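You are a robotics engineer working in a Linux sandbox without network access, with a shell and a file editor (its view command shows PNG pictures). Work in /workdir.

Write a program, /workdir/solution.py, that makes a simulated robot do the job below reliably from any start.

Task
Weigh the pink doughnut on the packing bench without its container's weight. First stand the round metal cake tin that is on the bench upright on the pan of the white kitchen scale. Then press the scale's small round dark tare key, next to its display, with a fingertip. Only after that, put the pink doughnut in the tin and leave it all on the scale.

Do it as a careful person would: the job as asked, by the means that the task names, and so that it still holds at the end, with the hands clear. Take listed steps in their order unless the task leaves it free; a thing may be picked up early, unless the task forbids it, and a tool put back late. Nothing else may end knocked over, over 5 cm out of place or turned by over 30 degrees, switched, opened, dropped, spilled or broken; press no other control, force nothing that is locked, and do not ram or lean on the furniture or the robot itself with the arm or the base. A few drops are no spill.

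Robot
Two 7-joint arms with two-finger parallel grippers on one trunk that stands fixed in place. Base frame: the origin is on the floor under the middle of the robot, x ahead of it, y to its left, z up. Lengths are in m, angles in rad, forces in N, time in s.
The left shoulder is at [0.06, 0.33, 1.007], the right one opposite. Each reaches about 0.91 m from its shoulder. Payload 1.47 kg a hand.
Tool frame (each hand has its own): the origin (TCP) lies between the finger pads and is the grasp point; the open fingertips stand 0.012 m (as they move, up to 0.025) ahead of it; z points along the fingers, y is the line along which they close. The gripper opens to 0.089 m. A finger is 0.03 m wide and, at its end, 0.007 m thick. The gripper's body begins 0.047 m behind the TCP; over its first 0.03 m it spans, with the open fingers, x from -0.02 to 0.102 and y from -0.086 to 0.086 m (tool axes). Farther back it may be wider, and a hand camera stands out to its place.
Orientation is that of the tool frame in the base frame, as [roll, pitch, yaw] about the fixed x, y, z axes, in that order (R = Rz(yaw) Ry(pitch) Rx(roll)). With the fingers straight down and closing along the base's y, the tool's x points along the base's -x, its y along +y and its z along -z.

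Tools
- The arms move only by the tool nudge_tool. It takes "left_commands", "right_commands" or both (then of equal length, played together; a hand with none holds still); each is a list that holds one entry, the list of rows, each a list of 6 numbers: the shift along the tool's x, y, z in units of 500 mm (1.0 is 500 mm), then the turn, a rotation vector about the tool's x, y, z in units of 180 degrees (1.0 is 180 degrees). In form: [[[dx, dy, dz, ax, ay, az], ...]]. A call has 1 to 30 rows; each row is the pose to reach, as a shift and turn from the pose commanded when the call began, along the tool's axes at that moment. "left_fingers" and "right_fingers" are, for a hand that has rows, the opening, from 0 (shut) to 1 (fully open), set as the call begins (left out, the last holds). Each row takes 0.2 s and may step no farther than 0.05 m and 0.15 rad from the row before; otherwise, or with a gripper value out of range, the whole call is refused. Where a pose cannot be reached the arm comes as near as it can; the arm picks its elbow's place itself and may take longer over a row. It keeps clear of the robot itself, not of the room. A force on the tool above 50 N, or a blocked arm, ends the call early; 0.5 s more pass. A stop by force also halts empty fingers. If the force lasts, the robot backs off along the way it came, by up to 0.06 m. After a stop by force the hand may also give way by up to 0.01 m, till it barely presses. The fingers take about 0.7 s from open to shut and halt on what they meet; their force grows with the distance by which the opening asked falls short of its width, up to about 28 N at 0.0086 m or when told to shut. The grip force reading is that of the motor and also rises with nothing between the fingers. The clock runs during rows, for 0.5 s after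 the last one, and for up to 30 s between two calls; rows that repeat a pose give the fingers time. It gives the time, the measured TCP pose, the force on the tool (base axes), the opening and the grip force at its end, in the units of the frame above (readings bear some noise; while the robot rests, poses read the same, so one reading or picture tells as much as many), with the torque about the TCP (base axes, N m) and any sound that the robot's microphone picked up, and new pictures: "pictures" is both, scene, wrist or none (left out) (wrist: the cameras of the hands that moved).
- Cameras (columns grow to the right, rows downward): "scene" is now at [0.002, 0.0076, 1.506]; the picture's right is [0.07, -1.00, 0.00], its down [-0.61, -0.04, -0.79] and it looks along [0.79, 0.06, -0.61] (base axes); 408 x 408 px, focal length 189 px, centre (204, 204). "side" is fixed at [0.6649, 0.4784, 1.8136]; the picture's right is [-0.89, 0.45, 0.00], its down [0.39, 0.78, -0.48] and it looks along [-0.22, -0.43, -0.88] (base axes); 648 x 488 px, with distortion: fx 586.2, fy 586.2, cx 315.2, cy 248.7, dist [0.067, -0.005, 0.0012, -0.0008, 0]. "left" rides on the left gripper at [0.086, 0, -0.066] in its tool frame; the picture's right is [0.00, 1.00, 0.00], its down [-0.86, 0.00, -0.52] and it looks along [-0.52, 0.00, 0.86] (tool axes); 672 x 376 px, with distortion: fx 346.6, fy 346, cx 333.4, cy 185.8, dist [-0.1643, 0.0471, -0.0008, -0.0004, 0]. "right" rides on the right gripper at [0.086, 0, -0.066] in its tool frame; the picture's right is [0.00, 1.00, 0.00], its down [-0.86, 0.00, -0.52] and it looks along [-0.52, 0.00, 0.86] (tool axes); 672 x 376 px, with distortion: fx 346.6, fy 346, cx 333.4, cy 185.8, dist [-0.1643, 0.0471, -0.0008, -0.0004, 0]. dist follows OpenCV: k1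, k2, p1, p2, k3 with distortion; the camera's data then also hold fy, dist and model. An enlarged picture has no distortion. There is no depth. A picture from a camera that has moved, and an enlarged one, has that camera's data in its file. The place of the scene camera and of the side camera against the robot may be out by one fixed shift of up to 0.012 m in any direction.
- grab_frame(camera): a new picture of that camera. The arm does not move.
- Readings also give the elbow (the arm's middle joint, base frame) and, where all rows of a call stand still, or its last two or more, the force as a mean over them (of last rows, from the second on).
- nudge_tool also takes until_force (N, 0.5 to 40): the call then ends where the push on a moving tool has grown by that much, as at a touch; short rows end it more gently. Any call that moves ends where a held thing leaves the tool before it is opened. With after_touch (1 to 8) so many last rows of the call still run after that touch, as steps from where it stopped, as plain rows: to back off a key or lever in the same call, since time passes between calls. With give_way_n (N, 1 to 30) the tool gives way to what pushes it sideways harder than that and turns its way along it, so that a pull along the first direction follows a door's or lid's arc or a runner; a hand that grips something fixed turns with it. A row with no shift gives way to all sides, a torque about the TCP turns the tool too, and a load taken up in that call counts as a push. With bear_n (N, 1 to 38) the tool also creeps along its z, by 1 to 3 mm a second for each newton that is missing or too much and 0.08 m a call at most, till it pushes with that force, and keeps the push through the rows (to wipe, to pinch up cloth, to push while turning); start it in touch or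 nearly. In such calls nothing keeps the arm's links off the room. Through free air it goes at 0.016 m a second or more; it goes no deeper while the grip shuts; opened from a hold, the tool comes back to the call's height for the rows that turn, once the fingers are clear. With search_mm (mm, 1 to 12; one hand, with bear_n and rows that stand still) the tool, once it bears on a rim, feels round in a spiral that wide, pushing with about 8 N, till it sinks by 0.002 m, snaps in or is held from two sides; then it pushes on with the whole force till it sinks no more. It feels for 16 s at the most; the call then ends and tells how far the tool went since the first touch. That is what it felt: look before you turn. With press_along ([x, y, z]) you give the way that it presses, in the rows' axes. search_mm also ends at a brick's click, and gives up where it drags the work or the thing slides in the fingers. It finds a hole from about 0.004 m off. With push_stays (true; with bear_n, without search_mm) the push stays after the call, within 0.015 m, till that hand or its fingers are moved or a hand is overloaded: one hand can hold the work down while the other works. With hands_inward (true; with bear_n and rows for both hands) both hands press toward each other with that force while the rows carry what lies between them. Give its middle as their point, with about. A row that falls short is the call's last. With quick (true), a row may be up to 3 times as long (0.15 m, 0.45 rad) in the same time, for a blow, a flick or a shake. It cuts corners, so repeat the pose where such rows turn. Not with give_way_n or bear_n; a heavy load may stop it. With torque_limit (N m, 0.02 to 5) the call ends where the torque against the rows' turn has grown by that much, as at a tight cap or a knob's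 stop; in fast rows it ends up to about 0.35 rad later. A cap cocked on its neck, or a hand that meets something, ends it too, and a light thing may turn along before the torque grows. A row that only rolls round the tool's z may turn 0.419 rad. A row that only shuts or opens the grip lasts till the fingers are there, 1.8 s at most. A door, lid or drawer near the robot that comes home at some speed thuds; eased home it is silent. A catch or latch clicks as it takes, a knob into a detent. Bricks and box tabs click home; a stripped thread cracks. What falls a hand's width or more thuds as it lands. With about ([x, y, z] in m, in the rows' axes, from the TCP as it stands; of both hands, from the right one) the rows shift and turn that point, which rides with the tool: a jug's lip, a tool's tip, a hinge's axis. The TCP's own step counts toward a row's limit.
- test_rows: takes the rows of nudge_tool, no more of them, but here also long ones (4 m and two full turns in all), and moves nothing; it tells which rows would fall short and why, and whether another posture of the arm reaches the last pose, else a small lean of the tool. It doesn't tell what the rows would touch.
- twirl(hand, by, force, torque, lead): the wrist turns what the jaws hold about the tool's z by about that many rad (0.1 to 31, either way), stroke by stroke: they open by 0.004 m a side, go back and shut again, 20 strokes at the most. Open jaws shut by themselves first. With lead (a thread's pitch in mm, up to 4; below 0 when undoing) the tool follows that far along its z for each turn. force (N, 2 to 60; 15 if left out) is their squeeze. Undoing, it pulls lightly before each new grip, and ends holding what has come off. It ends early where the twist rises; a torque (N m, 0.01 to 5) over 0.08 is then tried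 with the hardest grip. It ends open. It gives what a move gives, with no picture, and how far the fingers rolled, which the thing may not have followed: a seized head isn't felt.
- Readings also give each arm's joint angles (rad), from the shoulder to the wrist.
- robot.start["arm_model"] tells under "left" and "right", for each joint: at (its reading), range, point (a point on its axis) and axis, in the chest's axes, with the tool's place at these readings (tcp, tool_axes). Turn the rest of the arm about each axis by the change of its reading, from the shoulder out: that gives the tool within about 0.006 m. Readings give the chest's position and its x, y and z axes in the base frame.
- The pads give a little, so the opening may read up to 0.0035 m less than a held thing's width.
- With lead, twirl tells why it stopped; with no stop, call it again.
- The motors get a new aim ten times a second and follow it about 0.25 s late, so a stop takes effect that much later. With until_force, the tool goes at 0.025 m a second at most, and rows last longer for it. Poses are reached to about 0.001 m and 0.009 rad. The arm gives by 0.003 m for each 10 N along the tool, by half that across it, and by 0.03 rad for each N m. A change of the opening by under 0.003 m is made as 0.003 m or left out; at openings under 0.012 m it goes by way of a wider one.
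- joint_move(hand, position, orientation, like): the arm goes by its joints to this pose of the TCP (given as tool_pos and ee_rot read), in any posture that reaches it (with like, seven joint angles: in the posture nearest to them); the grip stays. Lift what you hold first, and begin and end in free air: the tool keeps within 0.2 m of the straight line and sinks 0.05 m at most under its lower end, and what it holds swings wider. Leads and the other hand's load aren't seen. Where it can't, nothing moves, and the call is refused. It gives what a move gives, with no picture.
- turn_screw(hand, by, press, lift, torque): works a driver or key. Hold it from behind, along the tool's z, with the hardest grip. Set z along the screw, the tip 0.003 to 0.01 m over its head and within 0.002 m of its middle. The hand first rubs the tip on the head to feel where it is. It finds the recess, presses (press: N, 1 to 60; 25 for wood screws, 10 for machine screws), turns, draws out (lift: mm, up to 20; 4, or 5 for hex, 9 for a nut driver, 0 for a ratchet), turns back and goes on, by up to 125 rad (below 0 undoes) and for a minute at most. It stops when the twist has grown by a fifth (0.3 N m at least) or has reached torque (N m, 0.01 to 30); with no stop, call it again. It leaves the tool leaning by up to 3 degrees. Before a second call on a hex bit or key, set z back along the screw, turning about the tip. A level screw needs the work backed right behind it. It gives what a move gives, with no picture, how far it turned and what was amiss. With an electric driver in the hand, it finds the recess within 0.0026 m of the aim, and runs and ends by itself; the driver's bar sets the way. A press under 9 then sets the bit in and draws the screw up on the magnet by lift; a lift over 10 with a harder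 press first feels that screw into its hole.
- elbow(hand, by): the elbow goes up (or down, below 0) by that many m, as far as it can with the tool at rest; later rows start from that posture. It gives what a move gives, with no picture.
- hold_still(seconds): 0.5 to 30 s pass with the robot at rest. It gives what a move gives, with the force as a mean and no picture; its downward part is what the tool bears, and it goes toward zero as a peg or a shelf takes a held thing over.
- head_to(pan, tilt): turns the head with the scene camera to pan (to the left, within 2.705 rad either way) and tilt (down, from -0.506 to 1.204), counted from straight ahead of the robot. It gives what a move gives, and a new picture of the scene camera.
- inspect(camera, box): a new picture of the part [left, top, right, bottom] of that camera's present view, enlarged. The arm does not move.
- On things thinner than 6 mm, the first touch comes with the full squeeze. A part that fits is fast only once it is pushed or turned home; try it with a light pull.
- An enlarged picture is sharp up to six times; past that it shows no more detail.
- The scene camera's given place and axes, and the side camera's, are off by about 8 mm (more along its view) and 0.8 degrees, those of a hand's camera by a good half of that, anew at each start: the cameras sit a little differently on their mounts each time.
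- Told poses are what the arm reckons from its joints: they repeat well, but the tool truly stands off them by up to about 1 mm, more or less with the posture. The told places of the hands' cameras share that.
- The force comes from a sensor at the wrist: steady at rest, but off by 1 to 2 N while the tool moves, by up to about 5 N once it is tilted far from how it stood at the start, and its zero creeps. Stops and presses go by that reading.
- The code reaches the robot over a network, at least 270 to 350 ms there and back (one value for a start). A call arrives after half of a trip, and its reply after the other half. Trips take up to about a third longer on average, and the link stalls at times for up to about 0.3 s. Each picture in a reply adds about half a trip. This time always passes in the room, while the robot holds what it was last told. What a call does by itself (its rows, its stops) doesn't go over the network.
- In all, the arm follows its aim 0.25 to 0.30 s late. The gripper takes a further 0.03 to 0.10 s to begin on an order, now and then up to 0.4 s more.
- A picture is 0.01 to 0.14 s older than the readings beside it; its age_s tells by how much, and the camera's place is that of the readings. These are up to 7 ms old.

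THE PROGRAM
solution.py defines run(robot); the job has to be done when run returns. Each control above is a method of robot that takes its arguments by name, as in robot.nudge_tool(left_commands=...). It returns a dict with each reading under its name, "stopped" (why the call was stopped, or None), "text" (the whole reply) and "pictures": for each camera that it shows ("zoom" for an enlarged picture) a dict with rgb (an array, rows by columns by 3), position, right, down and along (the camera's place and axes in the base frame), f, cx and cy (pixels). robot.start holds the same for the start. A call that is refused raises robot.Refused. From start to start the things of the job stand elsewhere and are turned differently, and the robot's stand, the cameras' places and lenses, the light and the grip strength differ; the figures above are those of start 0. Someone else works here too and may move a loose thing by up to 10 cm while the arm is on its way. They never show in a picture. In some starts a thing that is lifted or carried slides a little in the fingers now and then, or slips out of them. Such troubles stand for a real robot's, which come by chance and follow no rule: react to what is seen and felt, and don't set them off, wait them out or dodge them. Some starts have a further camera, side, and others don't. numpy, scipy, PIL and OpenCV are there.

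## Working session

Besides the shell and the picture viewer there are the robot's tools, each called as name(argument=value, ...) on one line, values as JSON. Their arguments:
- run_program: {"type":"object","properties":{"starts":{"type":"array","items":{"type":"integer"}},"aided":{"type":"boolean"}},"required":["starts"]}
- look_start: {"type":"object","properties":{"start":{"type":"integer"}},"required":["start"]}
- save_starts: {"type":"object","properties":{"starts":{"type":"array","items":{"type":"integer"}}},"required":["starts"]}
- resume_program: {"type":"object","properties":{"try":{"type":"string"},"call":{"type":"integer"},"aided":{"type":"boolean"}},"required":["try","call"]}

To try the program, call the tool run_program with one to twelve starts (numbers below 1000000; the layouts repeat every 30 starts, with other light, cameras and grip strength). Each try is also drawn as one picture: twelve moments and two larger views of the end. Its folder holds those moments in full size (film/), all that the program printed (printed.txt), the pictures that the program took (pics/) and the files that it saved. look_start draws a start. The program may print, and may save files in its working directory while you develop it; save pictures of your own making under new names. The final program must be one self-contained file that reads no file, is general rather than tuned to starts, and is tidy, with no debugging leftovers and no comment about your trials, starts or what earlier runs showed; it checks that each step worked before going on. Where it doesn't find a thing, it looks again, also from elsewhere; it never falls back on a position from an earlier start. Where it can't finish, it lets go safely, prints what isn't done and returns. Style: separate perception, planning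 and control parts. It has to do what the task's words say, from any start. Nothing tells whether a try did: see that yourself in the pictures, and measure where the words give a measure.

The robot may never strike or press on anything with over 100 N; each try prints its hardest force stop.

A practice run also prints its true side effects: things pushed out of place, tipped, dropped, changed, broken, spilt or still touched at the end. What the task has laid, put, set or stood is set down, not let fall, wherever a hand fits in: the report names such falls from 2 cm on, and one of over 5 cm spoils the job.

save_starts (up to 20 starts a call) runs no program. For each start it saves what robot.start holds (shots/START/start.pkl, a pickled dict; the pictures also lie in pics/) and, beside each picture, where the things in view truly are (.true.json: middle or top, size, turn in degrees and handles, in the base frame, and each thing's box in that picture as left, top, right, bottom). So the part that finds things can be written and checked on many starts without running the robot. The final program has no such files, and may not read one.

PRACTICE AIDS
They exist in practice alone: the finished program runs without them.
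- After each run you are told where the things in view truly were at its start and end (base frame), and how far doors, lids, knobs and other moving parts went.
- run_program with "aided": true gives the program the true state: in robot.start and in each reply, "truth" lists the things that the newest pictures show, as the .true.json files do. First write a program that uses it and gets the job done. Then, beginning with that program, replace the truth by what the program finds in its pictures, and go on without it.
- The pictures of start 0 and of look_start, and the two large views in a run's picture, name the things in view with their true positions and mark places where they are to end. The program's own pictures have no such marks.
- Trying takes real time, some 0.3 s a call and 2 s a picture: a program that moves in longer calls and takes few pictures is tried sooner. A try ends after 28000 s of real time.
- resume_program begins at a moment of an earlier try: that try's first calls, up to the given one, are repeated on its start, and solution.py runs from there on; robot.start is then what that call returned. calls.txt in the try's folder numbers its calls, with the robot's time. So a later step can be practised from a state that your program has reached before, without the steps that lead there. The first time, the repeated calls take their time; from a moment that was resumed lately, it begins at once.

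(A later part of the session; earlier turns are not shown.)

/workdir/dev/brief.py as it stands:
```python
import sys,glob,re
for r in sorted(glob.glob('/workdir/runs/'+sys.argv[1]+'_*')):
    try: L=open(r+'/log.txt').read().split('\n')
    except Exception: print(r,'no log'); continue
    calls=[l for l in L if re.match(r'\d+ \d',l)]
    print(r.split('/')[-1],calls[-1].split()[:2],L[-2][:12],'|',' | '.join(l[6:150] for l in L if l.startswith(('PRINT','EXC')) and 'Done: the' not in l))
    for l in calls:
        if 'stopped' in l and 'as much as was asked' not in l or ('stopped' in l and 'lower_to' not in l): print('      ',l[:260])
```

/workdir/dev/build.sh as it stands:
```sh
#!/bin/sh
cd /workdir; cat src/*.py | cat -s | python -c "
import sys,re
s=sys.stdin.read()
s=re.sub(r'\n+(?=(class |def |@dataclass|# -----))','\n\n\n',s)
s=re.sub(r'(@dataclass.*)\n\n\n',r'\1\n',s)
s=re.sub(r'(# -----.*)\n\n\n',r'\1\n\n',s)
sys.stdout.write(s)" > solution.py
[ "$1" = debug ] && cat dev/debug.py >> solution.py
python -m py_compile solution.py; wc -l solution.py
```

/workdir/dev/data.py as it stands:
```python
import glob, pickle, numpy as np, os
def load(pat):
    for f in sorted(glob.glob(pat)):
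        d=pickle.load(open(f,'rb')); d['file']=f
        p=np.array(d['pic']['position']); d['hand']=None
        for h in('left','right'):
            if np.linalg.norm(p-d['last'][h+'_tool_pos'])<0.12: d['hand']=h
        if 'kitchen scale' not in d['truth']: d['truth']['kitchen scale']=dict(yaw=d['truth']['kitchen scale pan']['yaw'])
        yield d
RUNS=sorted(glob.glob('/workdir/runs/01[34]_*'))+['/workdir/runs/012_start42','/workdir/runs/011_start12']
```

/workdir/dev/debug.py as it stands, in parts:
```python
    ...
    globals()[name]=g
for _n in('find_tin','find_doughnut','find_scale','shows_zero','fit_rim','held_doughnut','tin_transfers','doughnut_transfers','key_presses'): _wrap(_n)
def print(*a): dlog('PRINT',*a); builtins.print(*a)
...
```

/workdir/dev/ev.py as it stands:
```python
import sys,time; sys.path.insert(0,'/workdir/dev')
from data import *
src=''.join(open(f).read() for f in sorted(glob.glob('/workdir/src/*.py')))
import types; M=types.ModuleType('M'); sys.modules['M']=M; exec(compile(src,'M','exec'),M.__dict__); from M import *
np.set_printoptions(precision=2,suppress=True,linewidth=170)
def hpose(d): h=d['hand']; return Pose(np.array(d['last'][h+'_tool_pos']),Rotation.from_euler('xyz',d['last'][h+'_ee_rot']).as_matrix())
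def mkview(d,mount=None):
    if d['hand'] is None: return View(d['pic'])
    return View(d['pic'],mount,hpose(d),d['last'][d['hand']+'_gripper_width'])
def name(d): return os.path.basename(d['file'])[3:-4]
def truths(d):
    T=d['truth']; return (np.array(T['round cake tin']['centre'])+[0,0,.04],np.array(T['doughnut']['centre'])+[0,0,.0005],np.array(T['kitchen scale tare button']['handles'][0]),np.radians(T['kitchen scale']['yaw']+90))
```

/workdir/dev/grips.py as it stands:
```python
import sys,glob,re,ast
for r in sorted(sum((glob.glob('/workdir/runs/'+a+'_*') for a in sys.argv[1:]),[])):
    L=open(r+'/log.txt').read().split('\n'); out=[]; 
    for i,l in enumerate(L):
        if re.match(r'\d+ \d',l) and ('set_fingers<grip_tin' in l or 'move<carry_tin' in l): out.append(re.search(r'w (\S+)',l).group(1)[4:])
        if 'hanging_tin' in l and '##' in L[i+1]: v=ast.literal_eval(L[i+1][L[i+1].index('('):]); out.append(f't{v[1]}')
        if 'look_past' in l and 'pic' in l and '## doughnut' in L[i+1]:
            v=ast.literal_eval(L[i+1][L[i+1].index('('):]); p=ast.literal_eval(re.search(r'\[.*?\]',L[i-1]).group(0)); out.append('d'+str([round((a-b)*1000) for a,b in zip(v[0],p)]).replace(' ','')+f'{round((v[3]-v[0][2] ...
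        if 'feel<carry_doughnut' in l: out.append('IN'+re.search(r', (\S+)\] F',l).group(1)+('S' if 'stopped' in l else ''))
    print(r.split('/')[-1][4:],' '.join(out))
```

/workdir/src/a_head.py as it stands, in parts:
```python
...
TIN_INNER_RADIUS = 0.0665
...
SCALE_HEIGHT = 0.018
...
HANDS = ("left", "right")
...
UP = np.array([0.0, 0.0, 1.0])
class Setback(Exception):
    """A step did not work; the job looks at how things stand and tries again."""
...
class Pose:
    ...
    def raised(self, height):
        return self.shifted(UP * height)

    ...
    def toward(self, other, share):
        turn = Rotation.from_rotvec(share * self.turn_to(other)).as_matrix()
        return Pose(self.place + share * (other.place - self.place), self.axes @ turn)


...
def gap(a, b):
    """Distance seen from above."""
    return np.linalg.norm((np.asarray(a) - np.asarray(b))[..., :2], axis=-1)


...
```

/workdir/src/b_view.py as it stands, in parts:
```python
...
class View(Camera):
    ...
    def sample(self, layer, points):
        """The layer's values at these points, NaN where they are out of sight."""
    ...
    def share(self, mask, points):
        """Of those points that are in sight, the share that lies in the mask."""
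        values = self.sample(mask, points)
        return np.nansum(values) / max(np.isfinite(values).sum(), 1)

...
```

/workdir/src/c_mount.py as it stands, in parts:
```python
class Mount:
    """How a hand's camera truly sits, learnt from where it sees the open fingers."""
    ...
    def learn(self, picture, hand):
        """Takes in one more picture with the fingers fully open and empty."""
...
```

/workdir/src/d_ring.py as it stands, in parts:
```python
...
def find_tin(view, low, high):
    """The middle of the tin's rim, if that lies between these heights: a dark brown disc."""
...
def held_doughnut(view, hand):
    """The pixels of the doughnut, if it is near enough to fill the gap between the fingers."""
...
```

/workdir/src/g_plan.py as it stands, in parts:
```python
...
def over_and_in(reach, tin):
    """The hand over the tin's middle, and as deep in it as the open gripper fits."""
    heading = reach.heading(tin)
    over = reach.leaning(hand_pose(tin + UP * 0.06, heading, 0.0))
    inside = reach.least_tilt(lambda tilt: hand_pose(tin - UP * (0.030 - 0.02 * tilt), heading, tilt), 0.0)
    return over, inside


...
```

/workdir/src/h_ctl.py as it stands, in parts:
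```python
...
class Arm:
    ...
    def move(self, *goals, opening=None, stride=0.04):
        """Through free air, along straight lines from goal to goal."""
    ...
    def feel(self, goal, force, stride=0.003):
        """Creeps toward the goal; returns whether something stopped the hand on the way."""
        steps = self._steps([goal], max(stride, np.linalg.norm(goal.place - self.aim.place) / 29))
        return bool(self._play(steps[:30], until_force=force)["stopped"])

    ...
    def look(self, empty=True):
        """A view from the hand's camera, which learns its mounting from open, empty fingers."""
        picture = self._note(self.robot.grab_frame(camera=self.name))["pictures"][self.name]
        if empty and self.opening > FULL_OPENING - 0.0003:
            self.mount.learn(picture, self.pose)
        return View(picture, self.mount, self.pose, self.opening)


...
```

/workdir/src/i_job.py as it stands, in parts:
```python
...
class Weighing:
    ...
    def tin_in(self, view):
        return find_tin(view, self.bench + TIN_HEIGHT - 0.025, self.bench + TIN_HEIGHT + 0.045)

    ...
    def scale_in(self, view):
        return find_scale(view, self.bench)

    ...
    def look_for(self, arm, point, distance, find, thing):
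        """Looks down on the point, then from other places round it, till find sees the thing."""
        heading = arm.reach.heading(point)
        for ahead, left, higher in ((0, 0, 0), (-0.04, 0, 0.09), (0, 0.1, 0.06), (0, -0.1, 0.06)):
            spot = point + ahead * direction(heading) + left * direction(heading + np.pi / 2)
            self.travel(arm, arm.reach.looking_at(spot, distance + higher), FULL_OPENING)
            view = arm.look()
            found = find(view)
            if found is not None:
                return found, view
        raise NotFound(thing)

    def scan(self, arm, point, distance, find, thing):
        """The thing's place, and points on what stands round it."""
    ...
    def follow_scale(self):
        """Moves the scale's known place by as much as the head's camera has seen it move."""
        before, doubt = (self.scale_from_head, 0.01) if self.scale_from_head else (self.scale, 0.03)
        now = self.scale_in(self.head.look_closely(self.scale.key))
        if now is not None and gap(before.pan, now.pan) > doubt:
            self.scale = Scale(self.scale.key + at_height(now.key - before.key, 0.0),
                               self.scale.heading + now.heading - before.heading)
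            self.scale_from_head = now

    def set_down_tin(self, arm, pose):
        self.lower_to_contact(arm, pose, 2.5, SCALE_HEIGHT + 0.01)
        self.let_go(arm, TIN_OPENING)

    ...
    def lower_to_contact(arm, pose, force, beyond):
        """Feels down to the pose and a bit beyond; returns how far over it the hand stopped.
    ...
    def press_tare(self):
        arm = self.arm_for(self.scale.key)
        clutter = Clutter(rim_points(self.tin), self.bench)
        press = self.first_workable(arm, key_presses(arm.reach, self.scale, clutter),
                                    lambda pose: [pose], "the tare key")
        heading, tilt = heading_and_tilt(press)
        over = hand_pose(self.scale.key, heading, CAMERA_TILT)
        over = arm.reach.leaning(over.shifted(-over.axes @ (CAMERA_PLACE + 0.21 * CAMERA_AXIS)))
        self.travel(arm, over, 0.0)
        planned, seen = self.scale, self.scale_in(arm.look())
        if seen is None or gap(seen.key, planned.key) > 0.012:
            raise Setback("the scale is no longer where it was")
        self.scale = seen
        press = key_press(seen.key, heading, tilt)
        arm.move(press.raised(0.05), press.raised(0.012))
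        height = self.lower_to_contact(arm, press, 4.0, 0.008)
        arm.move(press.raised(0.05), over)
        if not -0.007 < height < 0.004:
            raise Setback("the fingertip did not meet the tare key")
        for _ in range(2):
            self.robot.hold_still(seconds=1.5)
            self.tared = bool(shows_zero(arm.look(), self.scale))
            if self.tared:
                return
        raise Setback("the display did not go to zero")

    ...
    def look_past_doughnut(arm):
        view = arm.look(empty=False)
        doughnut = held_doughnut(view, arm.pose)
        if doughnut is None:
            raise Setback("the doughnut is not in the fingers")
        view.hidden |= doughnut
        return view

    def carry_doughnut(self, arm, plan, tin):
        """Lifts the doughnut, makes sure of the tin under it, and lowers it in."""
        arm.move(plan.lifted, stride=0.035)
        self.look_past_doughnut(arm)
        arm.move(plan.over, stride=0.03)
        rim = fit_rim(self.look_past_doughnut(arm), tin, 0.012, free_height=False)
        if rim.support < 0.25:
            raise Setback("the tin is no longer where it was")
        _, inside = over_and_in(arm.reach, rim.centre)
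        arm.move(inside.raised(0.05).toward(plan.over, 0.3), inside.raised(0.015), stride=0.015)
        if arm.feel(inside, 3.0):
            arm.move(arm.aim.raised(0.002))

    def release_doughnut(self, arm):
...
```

View /tmp/a.png

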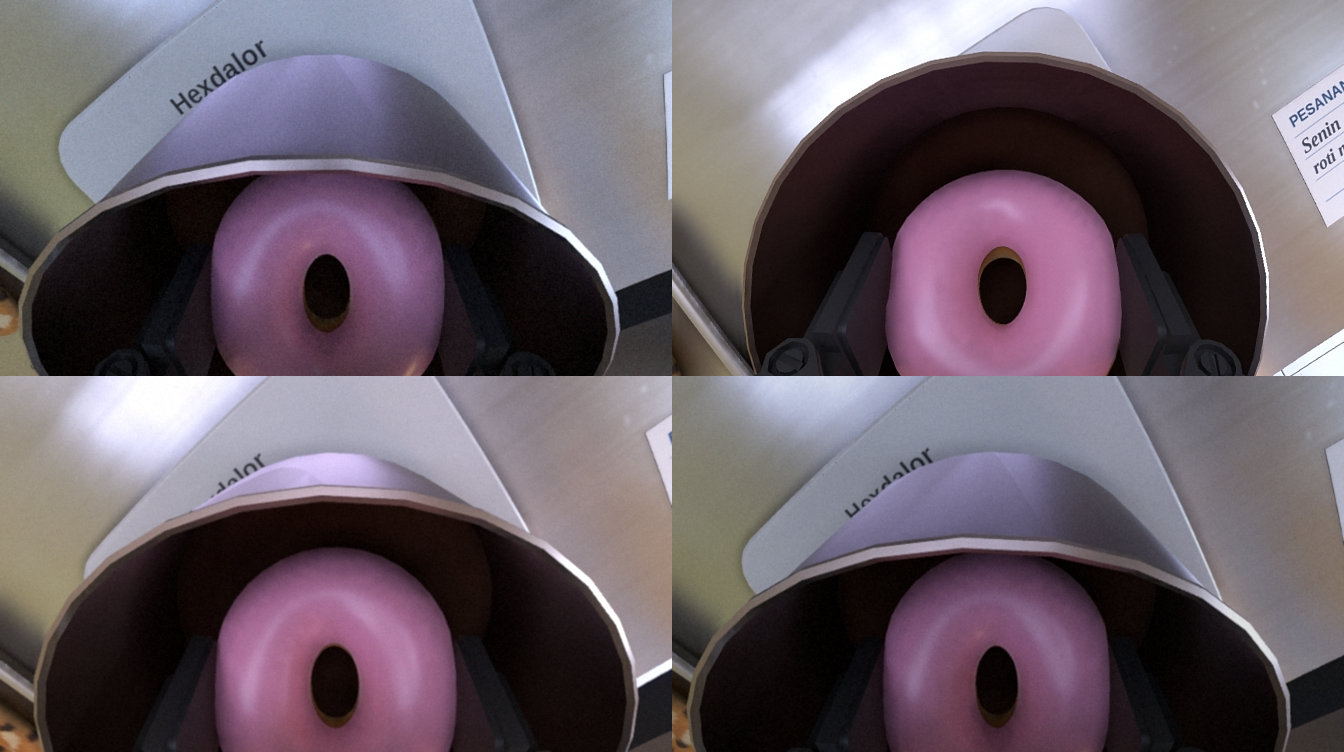

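```bash
cd /workdir; cat > dev/sub.py <<'E'
def sub(f,a,b):
    f='/workdir/src/'+f; s=open(f).read(); assert s.count(a)==1,(f,s.count(a),a); open(f,'w').write(s.replace(a,b))
E
cd dev; python - <<'E'
from sub import sub
J='i_job.py'
sub(J,"else (self.scale, 0.03)","else (self.scale, 0.05)")
sub(J,'''        planned, seen = self.scale, self.scale_in(arm.look())
        if seen is None or gap(seen.key, planned.key) > 0.012:
            raise Setback("the scale is no longer where it was")
''','''        view = arm.look()
        seen, tin = self.scale_in(view), self.tin_in(view)
        if seen is None or gap(seen.key, self.scale.key) > 0.012:
            raise Setback("the scale is no longer where it was")
        if tin is not None and gap(tin, self.tin) > 0.018:
            raise Setback("the tin is no longer where it was")
''')
sub(J,'''        _, inside = over_and_in(arm.reach, rim.centre)
        arm.move(inside.raised(0.05).toward(plan.over, 0.3), inside.raised(0.015), stride=0.015)
        if arm.feel(inside, 3.0):
            arm.move(arm.aim.raised(0.002))
''','''        over, inside = over_and_in(arm.reach, rim.centre)
        if gap(over.place, arm.aim.place) > 0.004:
            arm.move(over, stride=0.02)
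        if self.lower_to_contact(arm, inside, 3.0, 0.0) > 0.015:
            raise Setback("the hand met something on the way into the tin")
        if not walled_in(self.look_past_doughnut(arm), arm.pose, rim.centre):
            raise Setback("the doughnut hangs beside the tin")
''')
sub(J,"self.lower_to_contact(arm, pose, 2.5, SCALE_HEIGHT + 0.01)","self.lower_to_contact(arm, pose, 4.0, SCALE_HEIGHT + 0.01)")
open('/workdir/src/d_ring.py','a').write('''

def walled_in(view, hand, rim):
    """Whether the tin's dark inside shows on both sides of a hand that has gone into it."""
    ahead, across = np.cross(UP, hand.axes[:, 1]), hand.axes[:, 1]
    walls = [[rim + TIN_INNER_RADIUS * (np.cos(angle) * ahead + side * np.sin(angle) * across) - UP * depth
              for angle in (1.1, 1.3, 1.5) for depth in (0.015, 0.025, 0.035)] for side in (-1, 1)]
    return all(view.share(view.light < 0.4, wall) > 0.6 for wall in walls)
''')
E
cat > t8.py <<'E'
from ev import *
for r in RUNS:
    MM={h:Mount() for h in HANDS}
    for d in load(r+'/[0-9]*.pkl'):
        h=d['hand']; nm=name(d)
        if h is None: continue
        if d['last'][h+'_gripper_width']>0.0886: MM[h].learn(d['pic'],hpose(d))
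        if nm=='dnin':
            tin,dn,key,yaw=truths(d); v=mkview(d,MM[h]); hand=hpose(d); v.hidden|=held_doughnut(v,hand); 
            ahead, across = np.cross(UP, hand.axes[:, 1]), hand.axes[:, 1]
            walls = [[tin + TIN_INNER_RADIUS * (np.cos(angle) * ahead + side * np.sin(angle) * across) - UP * depth for angle in (1.1, 1.3, 1.5) for depth in (0.015, 0.025, 0.035)] for side in (-1, 1)]
            print(r[-10:],walled_in(v,hand,tin),ahead@hand.axes[:,0],v.sample(v.light,np.array(walls)).ravel())
E=[]
for r in sorted(glob.glob('/workdir/runs/01[567]_*')):
    MM={h:Mount() for h in HANDS}
    for f in sorted(glob.glob(r+'/*.pkl')):
        if 'press_tare' not in f and 'search' not in f: continue
        d=pickle.load(open(f,'rb')); p=np.array(d['pic']['position']); d['hand']=None
        for h in HANDS:
            if np.linalg.norm(p-d['last'][h+'_tool_pos'])<0.12: d['hand']=h
        h=d['hand']
        if h is None: continue
        if 'search' in f: MM[h].learn(d['pic'],hpose(d)); continue
        tin=np.array(d['truth']['round cake tin']['centre'])+[0,0,.04]; v=mkview(d,MM[h])
        a=find_tin(v,0.905,0.975); E.append(None if a is None else int(1000*gap(a,tin)))
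print(E)
E
sed -i 's/^E=\[\]/EE=[]/; s/ E.append/ EE.append/; s/print(E)/print(EE)/' t8.py; python t8.py
```

```text
013_start0 True 0.9999919170457832 [0.13 0.16 0.14 0.07 0.11 0.09 0.07 0.09 0.08 0.13 0.14 0.15 0.09 0.1  0.13 0.08 0.09 0.09]
13_start13 True 0.8995695654955083 [0.19 0.18 0.13 0.14 0.12 0.09 0.1  0.1  0.07 0.17 0.14 0.1  0.13 0.13 0.11 0.12 0.11 0.09]
013_start2 True 0.988005154569734 [0.16 0.18 0.14 0.13 0.13 0.11 0.09 0.1  0.1  0.14 0.16 0.14 0.11 0.13 0.12 0.11 0.11 0.1 ]
014_start1 True 0.9978869780771228 [0.13 0.14 0.11 0.09 0.1  0.08 0.06 0.07 0.07 0.11 0.15 0.14 0.09 0.11 0.12 0.07 0.08 0.09]
14_start10 True 0.9994542818296323 [0.15 0.16 0.14 0.12 0.13 0.11 0.08 0.09 0.09 0.13 0.16 0.15 0.09 0.12 0.12 0.09 0.1  0.09]
14_start11 True 0.9999907317483525 [0.13 0.16 0.15 0.08 0.11 0.11 0.07 0.08 0.08 0.15 0.17 0.14 0.11 0.13 0.13 0.09 0.1  0.1 ]
014_start3 True 0.9999942317366216 [0.12 0.15 0.13 0.09 0.1  0.1  0.07 0.08 0.08 0.14 0.17 0.22 0.1  0.12 0.14 0.07 0.09 0.09]
014_start4 True 0.9999855464893286 [0.12 0.14 0.14 0.07 0.1  0.09 0.06 0.07 0.08 0.1  0.12 0.11 0.07 0.09 0.1  0.08 0.09 0.09]
014_start5 True 0.9547423275590322 [0.16 0.16 0.12 0.14 0.13 0.09 0.1  0.09 0.06 0.15 0.15 0.11 0.1  0.11 0.09 0.1  0.1  0.08]
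014_start6 True 0.9640369765693477 [0.14 0.13 0.1  0.12 0.09 0.07 0.09 0.08 0.06 0.16 0.13 0.11 0.12 0.12 0.1  0.1  0.11 0.08]
014_start7 True 0.9999967317307434 [0.12 0.14 0.13 0.08 0.1  0.1  0.07 0.07 0.07 0.14 0.18 0.14 0.11 0.14 0.13 0.09 0.1  0.1 ]
014_start8 True 0.9553215487650635 [0.15 0.16 0.13 0.12 0.12 0.08 0.09 0.08 0.07 0.18 0.15 0.11 0.1  0.13 0.11 0.1  0.1  0.09]
014_start9 True 0.9999918243929378 [0.15 0.19 0.15 0.1  0.13 0.12 0.07 0.1  0.1  0.13 0.14 0.15 0.09 0.11 0.13 0.09 0.11 0.1 ]
12_start42 True 0.9999935464270336 [0.12 0.14 0.11 0.09 0.11 0.1  0.15 0.09 0.09 0.1  0.14 0.13 0.08 0.1  0.1  0.07 0.09 0.09]
11_start12 True 0.9999967317307431 [0.14 0.15 0.13 0.08 0.1  0.1  0.13 0.09 0.09 0.16 0.17 0.17 0.13 0.14 0.13 0.11 0.11 0.1 ]
[None, None, 0, 0, 0, 0, 2, 2, 0, 0, None, None, 0, 0, 0, 0, 1, 0, None, None, 0, 0, 0, 0, 1, 1, 0, 1, 0, 1, None, None, None, None, None, None, 0, 0, None, None, 0, 0, None, None, None, None, 0, 0, None, None, None, None]
```

```bash
cd /workdir; sed -i "s/'held_doughnut',/'held_doughnut','walled_in',/" dev/debug.py; dev/build.sh debug
```

```text
1380 solution.py
```

run_program(starts=[72,43,101,205,306,407,508,609,710,811,912,1013], aided=true)

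```text
start 72: the program ran to its end; ended at 173 s after 87 calls; force stops 0; side effects: none; picture: runs/018_start72/film.png
truly, at the start (base frame, m): round cake tin middle [0.276, -0.742, 0.89], turned -45.0 degrees; kitchen scale pan top [0.423, -0.508, 0.868], turned -135.0 degrees; kitchen scale tare button middle [0.311, -0.473, 0.869], slid to -0.0 (shut 0.0, open 0.002); doughnut middle [0.622, -0.537, 0.866]; order card middle [0.12, -0.728, 0.85], turned -130.0 degrees; order card middle [0.227, -0.622, 0.85], turned -135.0 degrees; spray bottle trigger middle [0.387, -0.943, 1.075], turned to -0.0 degrees (shut 0.0, open 20.0); desk fan vanes middle [0.155, -1.112, 1.115], turned to 0.0 degrees (shut 0.0, open 180.0); sponge middle [-0.12, -0.94, 0.866]; spray bottle middle [0.361, -0.969, 0.985], turned -135.0 degrees; rubber stamp middle [0.41, -0.749, 0.889], turned -130.0 degrees; desk fan speed dial middle [0.143, -1.086, 0.897], turned to 0.0 degrees (shut 0.0, open 120.0)
truly, at the end (base frame, m): round cake tin middle [0.424, -0.508, 0.908], turned -9.0 degrees; kitchen scale pan top [0.423, -0.508, 0.868], turned -135.0 degrees; kitchen scale tare button middle [0.311, -0.473, 0.869], slid to -0.0 (shut 0.0, open 0.002); doughnut middle [0.415, -0.503, 0.889]; kitchen scale middle [0.41, -0.495, 0.859], turned -135.0 degrees; cookie middle [0.566, -0.304, 0.861], turned -45.0 degrees; cookie middle [0.644, -0.382, 0.861], turned 25.0 degrees; doughnut middle [0.725, -0.307, 0.87]
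truly, parts that move: kitchen scale tare button slides from 0 (shut) to 2 (open) mm: -0 at the start, -0 to 1.5 on the way, -0 at the end; spray bottle trigger turns from 0 (shut) to 20 (open) degrees: -0 at the start, -0 to -0 on the way, -0 at the end; desk fan vanes turns from 0 (shut) to 180 (open) degrees: 0 at the start, 0 to 0 on the way, 0 at the end; desk fan speed dial turns from 0 (shut) to 120 (open) degrees: 0 at the start, 0 to 0 on the way, 0 at the end
Done: the doughnut lies in the tin on the tared scale.

start 43: the program ran to its end; ended at 128 s after 71 calls; force stops 0; side effects: none; picture: runs/018_start43/film.png
truly, at the start (base frame, m): round cake tin middle [0.77, -0.38, 0.89], turned 0.0 degrees; kitchen scale pan top [0.708, -0.11, 0.868], turned -90.0 degrees; kitchen scale tare button middle [0.604, -0.165, 0.869], slid to -0.0 (shut 0.0, open 0.002); doughnut middle [0.87, 0.01, 0.866]
truly, at the end (base frame, m): round cake tin middle [0.707, -0.109, 0.908], turned 21.0 degrees; kitchen scale pan top [0.708, -0.11, 0.868], turned -90.0 degrees; kitchen scale tare button middle [0.604, -0.165, 0.869], slid to -0.0 (shut 0.0, open 0.002); doughnut middle [0.689, -0.116, 0.889]; bread roll middle [0.661, 0.365, 0.877]; order card middle [0.65, -0.48, 0.85], turned -85.0 degrees; order card middle [0.65, -0.33, 0.85], turned -90.0 degrees
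truly, parts that move: kitchen scale tare button slides from 0 (shut) to 2 (open) mm: -0 at the start, -0 to 1.3 on the way, -0 at the end; spray bottle trigger turns from 0 (shut) to 20 (open) degrees: -0 at the start, -0 to -0 on the way, -0 at the end
Done: the doughnut lies in the tin on the tared scale.

start 101: the program ran to its end; ended at 132 s after 72 calls; force stops 0; side effects: none; picture: runs/018_start101/film.png
truly, at the start (base frame, m): round cake tin middle [0.67, -0.23, 0.89], turned 0.0 degrees; kitchen scale pan top [0.608, 0.04, 0.868], turned -90.0 degrees; kitchen scale tare button middle [0.504, -0.015, 0.869], slid to -0.0 (shut 0.0, open 0.002); doughnut middle [0.77, 0.16, 0.866]; kitchen scale middle [0.59, 0.04, 0.859], turned -90.0 degrees; cookie middle [0.565, 0.285, 0.861], turned 0.0 degrees
truly, at the end (base frame, m): round cake tin middle [0.608, 0.04, 0.908], turned 26.0 degrees; kitchen scale pan top [0.608, 0.04, 0.868], turned -90.0 degrees; kitchen scale tare button middle [0.504, -0.015, 0.869], slid to -0.0 (shut 0.0, open 0.002); doughnut middle [0.598, 0.046, 0.889]; bread roll middle [0.561, 0.515, 0.877]; order card middle [0.55, -0.33, 0.85], turned -85.0 degrees; baking tray middle [0.62, 0.4, 0.859], turned 90.0 degrees; cookie middle [0.565, 0.285, 0.861], turned 0.0 degrees; bread roll middle [0.68, 0.509, 0.877]; doughnut middle [0.68, 0.395, 0.87]; desk fan vanes middle [0.845, -0.577, 1.115], turned to 0.0 degrees (shut 0.0, open 180.0); sponge middle [0.53, -0.65, 0.866]; cookie middle [0.675, 0.285, 0.861], turned 70.0 degrees
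truly, parts that move: kitchen scale tare button slides from 0 (shut) to 2 (open) mm: -0 at the start, -0 to 1.3 on the way, -0 at the end; desk fan speed dial turns from 0 (shut) to 120 (open) degrees: 0 at the start, 0 to 0 on the way, 0 at the end; desk fan vanes turns from 0 (shut) to 180 (open) degrees: 0 at the start, 0 to 0 on the way, 0 at the end
Done: the doughnut lies in the tin on the tared scale.

start 205: the program ran to its end; ended at 131 s after 71 calls; force stops 0; side effects: none; picture: runs/018_start205/film.png
truly, at the start (base frame, m): round cake tin middle [0.67, -0.28, 0.89], turned 0.0 degrees; kitchen scale pan top [0.608, -0.01, 0.868], turned -90.0 degrees; kitchen scale tare button middle [0.504, -0.065, 0.869], slid to -0.0 (shut 0.0, open 0.002); doughnut middle [0.77, 0.11, 0.866]; cookie middle [0.565, 0.235, 0.861], turned 0.0 degrees; kitchen scale middle [0.59, -0.01, 0.859], turned -90.0 degrees
truly, at the end (base frame, m): round cake tin middle [0.61, -0.009, 0.908], turned 25.0 degrees; kitchen scale pan top [0.608, -0.01, 0.868], turned -90.0 degrees; kitchen scale tare button middle [0.504, -0.065, 0.869], slid to -0.0 (shut 0.0, open 0.002); doughnut middle [0.601, -0.003, 0.889]; bread roll middle [0.561, 0.465, 0.877]; order card middle [0.55, -0.38, 0.85], turned -85.0 degrees; bread roll middle [0.68, 0.459, 0.877]; baking tray middle [0.62, 0.35, 0.859], turned 90.0 degrees; doughnut middle [0.68, 0.345, 0.87]; cookie middle [0.565, 0.235, 0.861], turned 0.0 degrees; order card middle [0.55, -0.23, 0.85], turned -90.0 degrees; desk fan vanes middle [0.845, -0.627, 1.115], turned to 0.0 degrees (shut 0.0, open 180.0); sponge middle [0.53, -0.7, 0.866]
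truly, parts that move: kitchen scale tare button slides from 0 (shut) to 2 (open) mm: -0 at the start, -0 to 1.3 on the way, -0 at the end; desk fan speed dial turns from 0 (shut) to 120 (open) degrees: 0 at the start, 0 to 0 on the way, 0 at the end; desk fan vanes turns from 0 (shut) to 180 (open) degrees: 0 at the start, 0 to 0 on the way, 0 at the end
Done: the doughnut lies in the tin on the tared scale.

start 306: the program ran to its end; ended at 132 s after 71 calls; force stops 0; side effects: none; picture: runs/018_start306/film.png
truly, at the start (base frame, m): round cake tin middle [0.77, -0.28, 0.89], turned 0.0 degrees; kitchen scale pan top [0.708, -0.01, 0.868], turned -90.0 degrees; kitchen scale tare button middle [0.604, -0.065, 0.869], slid to -0.0 (shut 0.0, open 0.002); doughnut middle [0.87, 0.11, 0.866]; cookie middle [0.665, 0.235, 0.861], turned 0.0 degrees
truly, at the end (base frame, m): round cake tin middle [0.708, -0.008, 0.908], turned 22.0 degrees; kitchen scale pan top [0.708, -0.01, 0.868], turned -90.0 degrees; kitchen scale tare button middle [0.604, -0.065, 0.869], slid to -0.0 (shut 0.0, open 0.002); doughnut middle [0.697, -0.002, 0.889]; bread roll middle [0.661, 0.465, 0.877]; order card middle [0.65, -0.38, 0.85], turned -85.0 degrees; baking tray middle [0.72, 0.35, 0.859], turned 90.0 degrees; cookie middle [0.665, 0.235, 0.861], turned 0.0 degrees
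truly, parts that move: kitchen scale tare button slides from 0 (shut) to 2 (open) mm: -0 at the start, -0 to 1.3 on the way, -0 at the end; spray bottle trigger turns from 0 (shut) to 20 (open) degrees: -0 at the start, -0 to -0 on the way, -0 at the end; desk fan vanes turns from 0 (shut) to 180 (open) degrees: 0 at the start, 0 to 0 on the way, 0 at the end
Done: the doughnut lies in the tin on the tared scale.

start 407: the program ran to its end; ended at 133 s after 72 calls; force stops 0; side effects: none; picture: runs/018_start407/film.png
truly, at the start (base frame, m): round cake tin middle [0.77, -0.33, 0.89], turned 0.0 degrees; kitchen scale pan top [0.708, -0.06, 0.868], turned -90.0 degrees; kitchen scale tare button middle [0.604, -0.115, 0.869], slid to -0.0 (shut 0.0, open 0.002); doughnut middle [0.87, 0.06, 0.866]; order card middle [0.65, -0.28, 0.85], turned -90.0 degrees
truly, at the end (base frame, m): round cake tin middle [0.71, -0.06, 0.908], turned 23.0 degrees; kitchen scale pan top [0.708, -0.06, 0.868], turned -90.0 degrees; kitchen scale tare button middle [0.604, -0.115, 0.869], slid to -0.0 (shut 0.0, open 0.002); doughnut middle [0.699, -0.052, 0.889]; bread roll middle [0.661, 0.415, 0.877]; order card middle [0.65, -0.43, 0.85], turned -85.0 degrees; order card middle [0.65, -0.28, 0.85], turned -90.0 degrees
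truly, parts that move: kitchen scale tare button slides from 0 (shut) to 2 (open) mm: -0 at the start, -0 to 1.4 on the way, -0 at the end; spray bottle trigger turns from 0 (shut) to 20 (open) degrees: -0 at the start, -0 to -0 on the way, -0 at the end; desk fan speed dial turns from 0 (shut) to 120 (open) degrees: 0 at the start, 0 to 0 on the way, 0 at the end; desk fan vanes turns from 0 (shut) to 180 (open) degrees: 0 at the start, 0 to 0 on the way, 0 at the end
Done: the doughnut lies in the tin on the tared scale.

start 508: the program ran to its end; ended at 131 s after 73 calls; force stops 0; side effects: none; picture: runs/018_start508/film.png
truly, at the start (base frame, m): round cake tin middle [0.77, -0.28, 0.89], turned 0.0 degrees; kitchen scale pan top [0.708, -0.01, 0.868], turned -90.0 degrees; kitchen scale tare button middle [0.604, -0.065, 0.869], slid to -0.0 (shut 0.0, open 0.002); doughnut middle [0.87, 0.11, 0.866]
truly, at the end (base frame, m): round cake tin middle [0.707, -0.011, 0.908], turned 16.0 degrees; kitchen scale pan top [0.708, -0.01, 0.868], turned -90.0 degrees; kitchen scale tare button middle [0.604, -0.065, 0.869], slid to -0.0 (shut 0.0, open 0.002); doughnut middle [0.697, -0.007, 0.889]; bread roll middle [0.661, 0.465, 0.877]; order card middle [0.65, -0.38, 0.85], turned -85.0 degrees; baking tray middle [0.72, 0.35, 0.859], turned 90.0 degrees; cookie middle [0.665, 0.235, 0.861], turned 0.0 degrees
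truly, parts that move: kitchen scale tare button slides from 0 (shut) to 2 (open) mm: -0 at the start, -0 to 1.3 on the way, -0 at the end; desk fan speed dial turns from 0 (shut) to 120 (open) degrees: 0 at the start, 0 to 0 on the way, 0 at the end; desk fan vanes turns from 0 (shut) to 180 (open) degrees: 0 at the start, 0 to 0 on the way, 0 at the end
Done: the doughnut lies in the tin on the tared scale.

start 609: the program ran to its end; ended at 176 s after 102 calls; force stops 0; side effects: none; picture: runs/018_start609/film.png
truly, at the start (base frame, m): round cake tin middle [0.67, -0.28, 0.89], turned 0.0 degrees; kitchen scale pan top [0.608, -0.01, 0.868], turned -90.0 degrees; kitchen scale tare button middle [0.504, -0.065, 0.869], slid to -0.0 (shut 0.0, open 0.002); doughnut middle [0.77, 0.11, 0.866]; kitchen scale middle [0.59, -0.01, 0.859], turned -90.0 degrees; cookie middle [0.565, 0.235, 0.861], turned 0.0 degrees; order card middle [0.55, -0.23, 0.85], turned -90.0 degrees
truly, at the end (base frame, m): round cake tin middle [0.607, -0.008, 0.908], turned 25.0 degrees; kitchen scale pan top [0.608, -0.01, 0.868], turned -90.0 degrees; kitchen scale tare button middle [0.504, -0.065, 0.869], slid to -0.0 (shut 0.0, open 0.002); doughnut middle [0.597, -0.001, 0.889]; bread roll middle [0.561, 0.465, 0.877]; order card middle [0.55, -0.38, 0.85], turned -85.0 degrees; bread roll middle [0.68, 0.459, 0.877]; baking tray middle [0.62, 0.35, 0.859], turned 90.0 degrees; doughnut middle [0.68, 0.345, 0.87]; cookie middle [0.565, 0.235, 0.861], turned 0.0 degrees; desk fan vanes middle [0.845, -0.627, 1.115], turned to 0.0 degrees (shut 0.0, open 180.0); order card middle [0.55, -0.23, 0.85], turned -90.0 degrees; sponge middle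 [0.53, -0.7, 0.866]; spray bottle trigger middle [0.89, -0.343, 1.075], turned to -0.0 degrees (shut 0.0, open 20.0)
truly, parts that move: kitchen scale tare button slides from 0 (shut) to 2 (open) mm: -0 at the start, -0 to 1.3 on the way, -0 at the end; spray bottle trigger turns from 0 (shut) to 20 (open) degrees: -0 at the start, -0 to -0 on the way, -0 at the end; desk fan speed dial turns from 0 (shut) to 120 (open) degrees: 0 at the start, 0 to 0 on the way, 0 at the end; desk fan vanes turns from 0 (shut) to 180 (open) degrees: 0 at the start, 0 to 0 on the way, 0 at the end
Setback: the tin is no longer where it was.
Done: the doughnut lies in the tin on the tared scale.

start 710: the program ran to its end; ended at 153 s after 84 calls; force stops 0; side effects: none; picture: runs/018_start710/film.png
truly, at the start (base frame, m): round cake tin middle [0.77, -0.23, 0.89], turned 0.0 degrees; kitchen scale pan top [0.708, 0.04, 0.868], turned -90.0 degrees; kitchen scale tare button middle [0.604, -0.015, 0.869], slid to -0.0 (shut 0.0, open 0.002); doughnut middle [0.87, 0.16, 0.866]
truly, at the end (base frame, m): round cake tin middle [0.706, 0.039, 0.908], turned 24.0 degrees; kitchen scale pan top [0.708, 0.04, 0.868], turned -90.0 degrees; kitchen scale tare button middle [0.604, -0.015, 0.869], slid to -0.0 (shut 0.0, open 0.002); doughnut middle [0.699, 0.044, 0.889]; bread roll middle [0.661, 0.515, 0.877]; order card middle [0.65, -0.33, 0.85], turned -85.0 degrees; cookie middle [0.665, 0.285, 0.861], turned 0.0 degrees; baking tray middle [0.72, 0.4, 0.859], turned 90.0 degrees; sponge middle [0.63, -0.65, 0.866]
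truly, parts that move: kitchen scale tare button slides from 0 (shut) to 2 (open) mm: -0 at the start, -0 to 1.4 on the way, -0 at the end; spray bottle trigger turns from 0 (shut) to 20 (open) degrees: -0 at the start, -0 to -0 on the way, -0 at the end; desk fan vanes turns from 0 (shut) to 180 (open) degrees: 0 at the start, 0 to 0 on the way, 0 at the end
Setback: the tin is no longer where it was.
Done: the doughnut lies in the tin on the tared scale.

start 811: the program ran to its end; ended at 130 s after 72 calls; force stops 0; side effects: none; picture: runs/018_start811/film.png
truly, at the start (base frame, m): round cake tin middle [0.67, -0.33, 0.89], turned 0.0 degrees; kitchen scale pan top [0.608, -0.06, 0.868], turned -90.0 degrees; kitchen scale tare button middle [0.504, -0.115, 0.869], slid to -0.0 (shut 0.0, open 0.002); doughnut middle [0.77, 0.06, 0.866]; cookie middle [0.565, 0.185, 0.861], turned 0.0 degrees; kitchen scale middle [0.59, -0.06, 0.859], turned -90.0 degrees; cookie middle [0.675, 0.185, 0.861], turned 70.0 degrees; baking tray middle [0.62, 0.3, 0.859], turned 90.0 degrees; order card middle [0.55, -0.28, 0.85], turned -90.0 degrees
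truly, at the end (base frame, m): round cake tin middle [0.608, -0.058, 0.908], turned 26.0 degrees; kitchen scale pan top [0.608, -0.06, 0.868], turned -90.0 degrees; kitchen scale tare button middle [0.504, -0.115, 0.869], slid to -0.0 (shut 0.0, open 0.002); doughnut middle [0.597, -0.05, 0.889]; bread roll middle [0.561, 0.415, 0.877]; order card middle [0.55, -0.43, 0.85], turned -85.0 degrees; bread roll middle [0.68, 0.409, 0.877]; order card middle [0.55, -0.28, 0.85], turned -90.0 degrees; baking tray middle [0.62, 0.3, 0.859], turned 90.0 degrees; doughnut middle [0.68, 0.295, 0.87]; cookie middle [0.565, 0.185, 0.861], turned 0.0 degrees
truly, parts that move: kitchen scale tare button slides from 0 (shut) to 2 (open) mm: -0 at the start, -0 to 1.3 on the way, -0 at the end
Done: the doughnut lies in the tin on the tared scale.

start 912: the program ran to its end; ended at 172 s after 86 calls; force stops 0; side effects: none; picture: runs/018_start912/film.png
truly, at the start (base frame, m): round cake tin middle [0.276, -0.742, 0.89], turned -45.0 degrees; kitchen scale pan top [0.423, -0.508, 0.868], turned -135.0 degrees; kitchen scale tare button middle [0.311, -0.473, 0.869], slid to -0.0 (shut 0.0, open 0.002); doughnut middle [0.622, -0.537, 0.866]; order card middle [0.12, -0.728, 0.85], turned -130.0 degrees; order card middle [0.227, -0.622, 0.85], turned -135.0 degrees; desk fan vanes middle [0.155, -1.112, 1.115], turned to 0.0 degrees (shut 0.0, open 180.0); spray bottle trigger middle [0.387, -0.943, 1.075], turned to -0.0 degrees (shut 0.0, open 20.0); sponge middle [-0.12, -0.94, 0.866]; cookie middle [0.566, -0.304, 0.861], turned -45.0 degrees; spray bottle middle [0.361, -0.969, 0.985], turned -135.0 degrees; bread roll middle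 [0.726, -0.138, 0.877]
truly, at the end (base frame, m): round cake tin middle [0.426, -0.508, 0.908], turned -8.0 degrees; kitchen scale pan top [0.423, -0.508, 0.868], turned -135.0 degrees; kitchen scale tare button middle [0.311, -0.473, 0.869], slid to -0.0 (shut 0.0, open 0.002); doughnut middle [0.414, -0.503, 0.889]; kitchen scale middle [0.41, -0.495, 0.859], turned -135.0 degrees; cookie middle [0.566, -0.304, 0.861], turned -45.0 degrees; cookie middle [0.644, -0.382, 0.861], turned 25.0 degrees; doughnut middle [0.725, -0.307, 0.87]
truly, parts that move: kitchen scale tare button slides from 0 (shut) to 2 (open) mm: -0 at the start, -0 to 1.5 on the way, -0 at the end; desk fan vanes turns from 0 (shut) to 180 (open) degrees: 0 at the start, 0 to 0 on the way, 0 at the end; spray bottle trigger turns from 0 (shut) to 20 (open) degrees: -0 at the start, -0 to -0 on the way, -0 at the end; desk fan speed dial turns from 0 (shut) to 120 (open) degrees: 0 at the start, 0 to 0 on the way, 0 at the end
Done: the doughnut lies in the tin on the tared scale.

start 1013: the program ran to its end; ended at 149 s after 84 calls; force stops 0; side effects: none; picture: runs/018_start1013/film.png
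truly, at the start (base frame, m): round cake tin middle [0.67, -0.28, 0.89], turned 0.0 degrees; kitchen scale pan top [0.608, -0.01, 0.868], turned -90.0 degrees; kitchen scale tare button middle [0.504, -0.065, 0.869], slid to -0.0 (shut 0.0, open 0.002); doughnut middle [0.77, 0.11, 0.866]; sponge middle [0.53, -0.7, 0.866]; cookie middle [0.565, 0.235, 0.861], turned 0.0 degrees; kitchen scale middle [0.59, -0.01, 0.859], turned -90.0 degrees
truly, at the end (base frame, m): round cake tin middle [0.604, -0.013, 0.908], turned 22.0 degrees; kitchen scale pan top [0.608, -0.01, 0.868], turned -90.0 degrees; kitchen scale tare button middle [0.504, -0.065, 0.869], slid to -0.0 (shut 0.0, open 0.002); doughnut middle [0.596, -0.008, 0.889]; bread roll middle [0.561, 0.465, 0.877]; order card middle [0.55, -0.38, 0.85], turned -85.0 degrees; bread roll middle [0.68, 0.459, 0.877]; baking tray middle [0.62, 0.35, 0.859], turned 90.0 degrees; doughnut middle [0.68, 0.345, 0.87]; cookie middle [0.565, 0.235, 0.861], turned 0.0 degrees; order card middle [0.55, -0.23, 0.85], turned -90.0 degrees; desk fan vanes middle [0.845, -0.627, 1.115], turned to 0.0 degrees (shut 0.0, open 180.0); sponge middle [0.53, -0.7, 0.866]
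truly, parts that move: kitchen scale tare button slides from 0 (shut) to 2 (open) mm: -0 at the start, -0 to 1.4 on the way, -0 at the end; desk fan vanes turns from 0 (shut) to 180 (open) degrees: 0 at the start, 0 to 0 on the way, 0 at the end
Setback: the tin is no longer where it was.
Done: the doughnut lies in the tin on the tared scale.
```

```bash
cd /workdir; python dev/brief.py 018 | grep -v '| $'; python dev/grips.py 018; for s in 609 710 1013; do echo == $s; grep -B6 'PRINT Setback' runs/018_start$s/log.txt | cut -c1-110; done; echo; grep -v -e ' pic ' -e 'test {' runs/018_start72/log.txt | sed -e 's/F \[.*\] w/w/' -e 's/np.float64//; s/array//' | cut -c1-110 | head -48
```

```text
018_start1013 ['84', '148.9'] bench 0.8500 | Setback: the tin is no longer where it was.
018_start609 ['102', '175.5'] bench 0.8498 | Setback: the tin is no longer where it was.
018_start710 ['84', '152.6'] bench 0.8493 | Setback: the tin is no longer where it was.
start101 79 79 t1 79 t1 d[5,-1,-16]20 d[-4,3,-18]34 d[-2,2,-16]32
start1013 81 81 t1 81 t1 d[5,-2,-17]18 d[-5,2,-20]33 d[-4,2,-17]30
start205 92 92 t1 92 t1 d[5,-1,-16]19 d[-4,3,-19]35 d[-3,2,-15]31
start306 91 91 t1 91 t1 d[6,-2,-17]21 d[-2,0,-22]33 d[-1,1,-18]32
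start407 96 96 t1 96 t1 d[8,-3,-17]22 d[0,-1,-21]34 d[0,-1,-18]33
start43 92 92 t1 92 t1 d[10,-1,-14]19 d[-5,-1,-18]42 d[-5,-2,-12]41
start508 91 91 t1 75 t5 d[7,-2,-16]20 d[-1,1,-20]33 d[-2,1,-18]32
start609 92 92 t1 92 t0 89 89 t1 89 t1 d[5,-1,-15]19 d[-4,3,-18]33 d[-4,2,-17]31
start710 88 88 t1 88 t1 d[6,-2,-17]19 d[-2,1,-18]31 d[-3,2,-17]30
start72 72 72 t0 72 t0 d[2,-3,-15]18 d[-4,2,-19]33 d[-4,2,-16]30
start811 96 96 t1 96 t1 d[5,-1,-16]20 d[-3,2,-19]33 d[-3,3,-16]31
start912 71 71 t0 71 t1 d[3,-4,-17]19 d[-5,1,-19]34 d[-4,1,-16]31
== 609
36 test {}
37 64.0 r move<travel<press_tare 4 [0.4706, -0.0862, 0.9812] F [0.5, 0.3, 0.6] w 0.0   
38 pic 038_press_tare
   ## round cake tin ([0.578, -0.007, 0.908], 0, 26.0, None)
    find_scale (array([ 0.5042, -0.0653,  0.8709]), np.float64(3.5))
    find_tin [ 0.5769 -0.0077  0.9473]
PRINT Setback: the tin is no longer where it was.
== 710
    tin_transfers [array([0.14, 0.5 ]), array([0.14, 0.5 ])]
20 test {}
21 38.6 r move<travel<grip_tin 7 [0.7766, -0.2946, 0.9874] F [0.3, -0.2, -0.4] w 0.0376   
22 pic 022_grip_tin
   ## round cake tin ([0.814, -0.258, 0.89], 0, -1.0, None)
    find_tin [ 0.8136 -0.2581  0.9292]
PRINT Setback: the tin is no longer where it was.
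== 1013
    tin_transfers [array([0.08, 0.5 ]), array([0.08, 0.5 ])]
20 test {}
21 37.9 r move<travel<grip_tin 7 [0.6716, -0.3456, 0.99] F [0.3, -0.3, 0.5] w 0.0376   
22 pic 022_grip_tin
   ## round cake tin ([0.67, -0.22, 0.89], 0, 0.0, None)
    find_tin [ 0.6692 -0.2223  0.9302]
PRINT Setback: the tin is no longer where it was.

1 1.8 l turn_camera_outward 4 [0.3915, -0.0039, 1.1705] w 0.0888   
2 3.5 l turn_camera_outward 4 [0.3915, -0.0038, 1.1705] w 0.0888   
3 5.0 r turn_camera_outward 3 [0.0685, -0.7307, 1.1603] w 0.0888   
4 6.5 r turn_camera_outward 3 [0.0685, -0.7307, 1.1603] w 0.0888   
5 9.0 l move<search 7 [0.4645, 0.1824, 1.2163] w 0.0888   
6 12.7 r move<search 13 [0.4728, -0.4517, 1.2178] w 0.0888   
   ## round cake tin ([0.276, -0.742, 0.89], 0, -45.0, None)
   ## doughnut ([0.622, -0.537, 0.866], None, None, 0.883)
   ## kitchen scale ([0.41, -0.495, 0.859], 0, -135.0, None)
    find_doughnut [ 0.6664 -0.6986  0.7729]
    find_doughnut [ 0.6244 -0.5385  0.8646]
    find_tin None
    find_tin [ 0.2763 -0.741   0.9315]
    find_scale None
    find_scale None
9 17.5 l move<search 3 [0.4638, 0.1825, 1.2171] w 0.0888   
10 19.9 r move<search 7 [0.4641, -0.1825, 1.2163] w 0.0888   
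    find_doughnut [ 0.6664 -0.6986  0.7729]
    find_doughnut [ 0.6244 -0.5385  0.8646]
    find_doughnut None
    find_doughnut [ 0.6256 -0.5431  0.8589]
    find_tin None
    find_tin [ 0.2763 -0.741   0.9315]
    find_tin None
    find_tin None
    find_scale None
    find_scale None
    find_scale None
    find_scale None
13 27.0 l move<search 7 [0.472, 0.4573, 1.2168] w 0.0888   
14 29.3 r move<search 7 [0.4705, -0.4582, 1.2174] w 0.0888   
    find_doughnut [ 0.6664 -0.6986  0.7729]
    find_doughnut [ 0.6244 -0.5385  0.8646]
    find_doughnut None
    find_doughnut [ 0.6256 -0.5431  0.8589]
    find_doughnut None
    find_doughnut [ 0.6244 -0.5387  0.865 ]
    find_tin None
    find_tin [ 0.2763 -0.741   0.9315]
    find_tin None
    find_tin None
    find_tin None
    find_tin [ 0.2772 -0.7413  0.9324]
    find_scale None
    find_scale None
    find_scale None
    find_scale None
    find_scale None
```

```bash
cd /workdir; cat > dev/show.py <<'E'
import pickle,cv2,numpy as np,sys
cols=int(sys.argv[1]); ims=[]
for f in sys.argv[2:]:
    i=pickle.load(open(f,'rb'))['pic']['rgb'][...,::-1]; i=np.ascontiguousarray(i)
    if i.shape[:2]!=(376,672): i=cv2.copyMakeBorder(cv2.resize(i,(376,376)),0,0,0,296,0)
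    cv2.putText(i,f[-30:-4],(4,14),0,0.5,(0,255,255),1); ims.append(i)
while len(ims)%cols: ims.append(np.zeros_like(ims[0]))
im=np.vstack([np.hstack(ims[i:i+cols]) for i in range(0,len(ims),cols)])
if im.shape[1]>1400: im=cv2.resize(im,None,fx=1400/im.shape[1],fy=1400/im.shape[1],interpolation=cv2.INTER_AREA)
cv2.imwrite('/tmp/a.png',im)
E
ls runs/018_start72/*search*; python dev/show.py 4 runs/018_start72/*search*
```

```text
runs/018_start72/007_search.pkl
runs/018_start72/008_search.pkl
runs/018_start72/011_search.pkl
runs/018_start72/012_search.pkl
runs/018_start72/015_search.pkl
runs/018_start72/016_search.pkl
runs/018_start72/019_search.pkl
runs/018_start72/020_search.pkl
runs/018_start72/023_search.pkl
runs/018_start72/024_search.pkl
runs/018_start72/025_search.pkl
```

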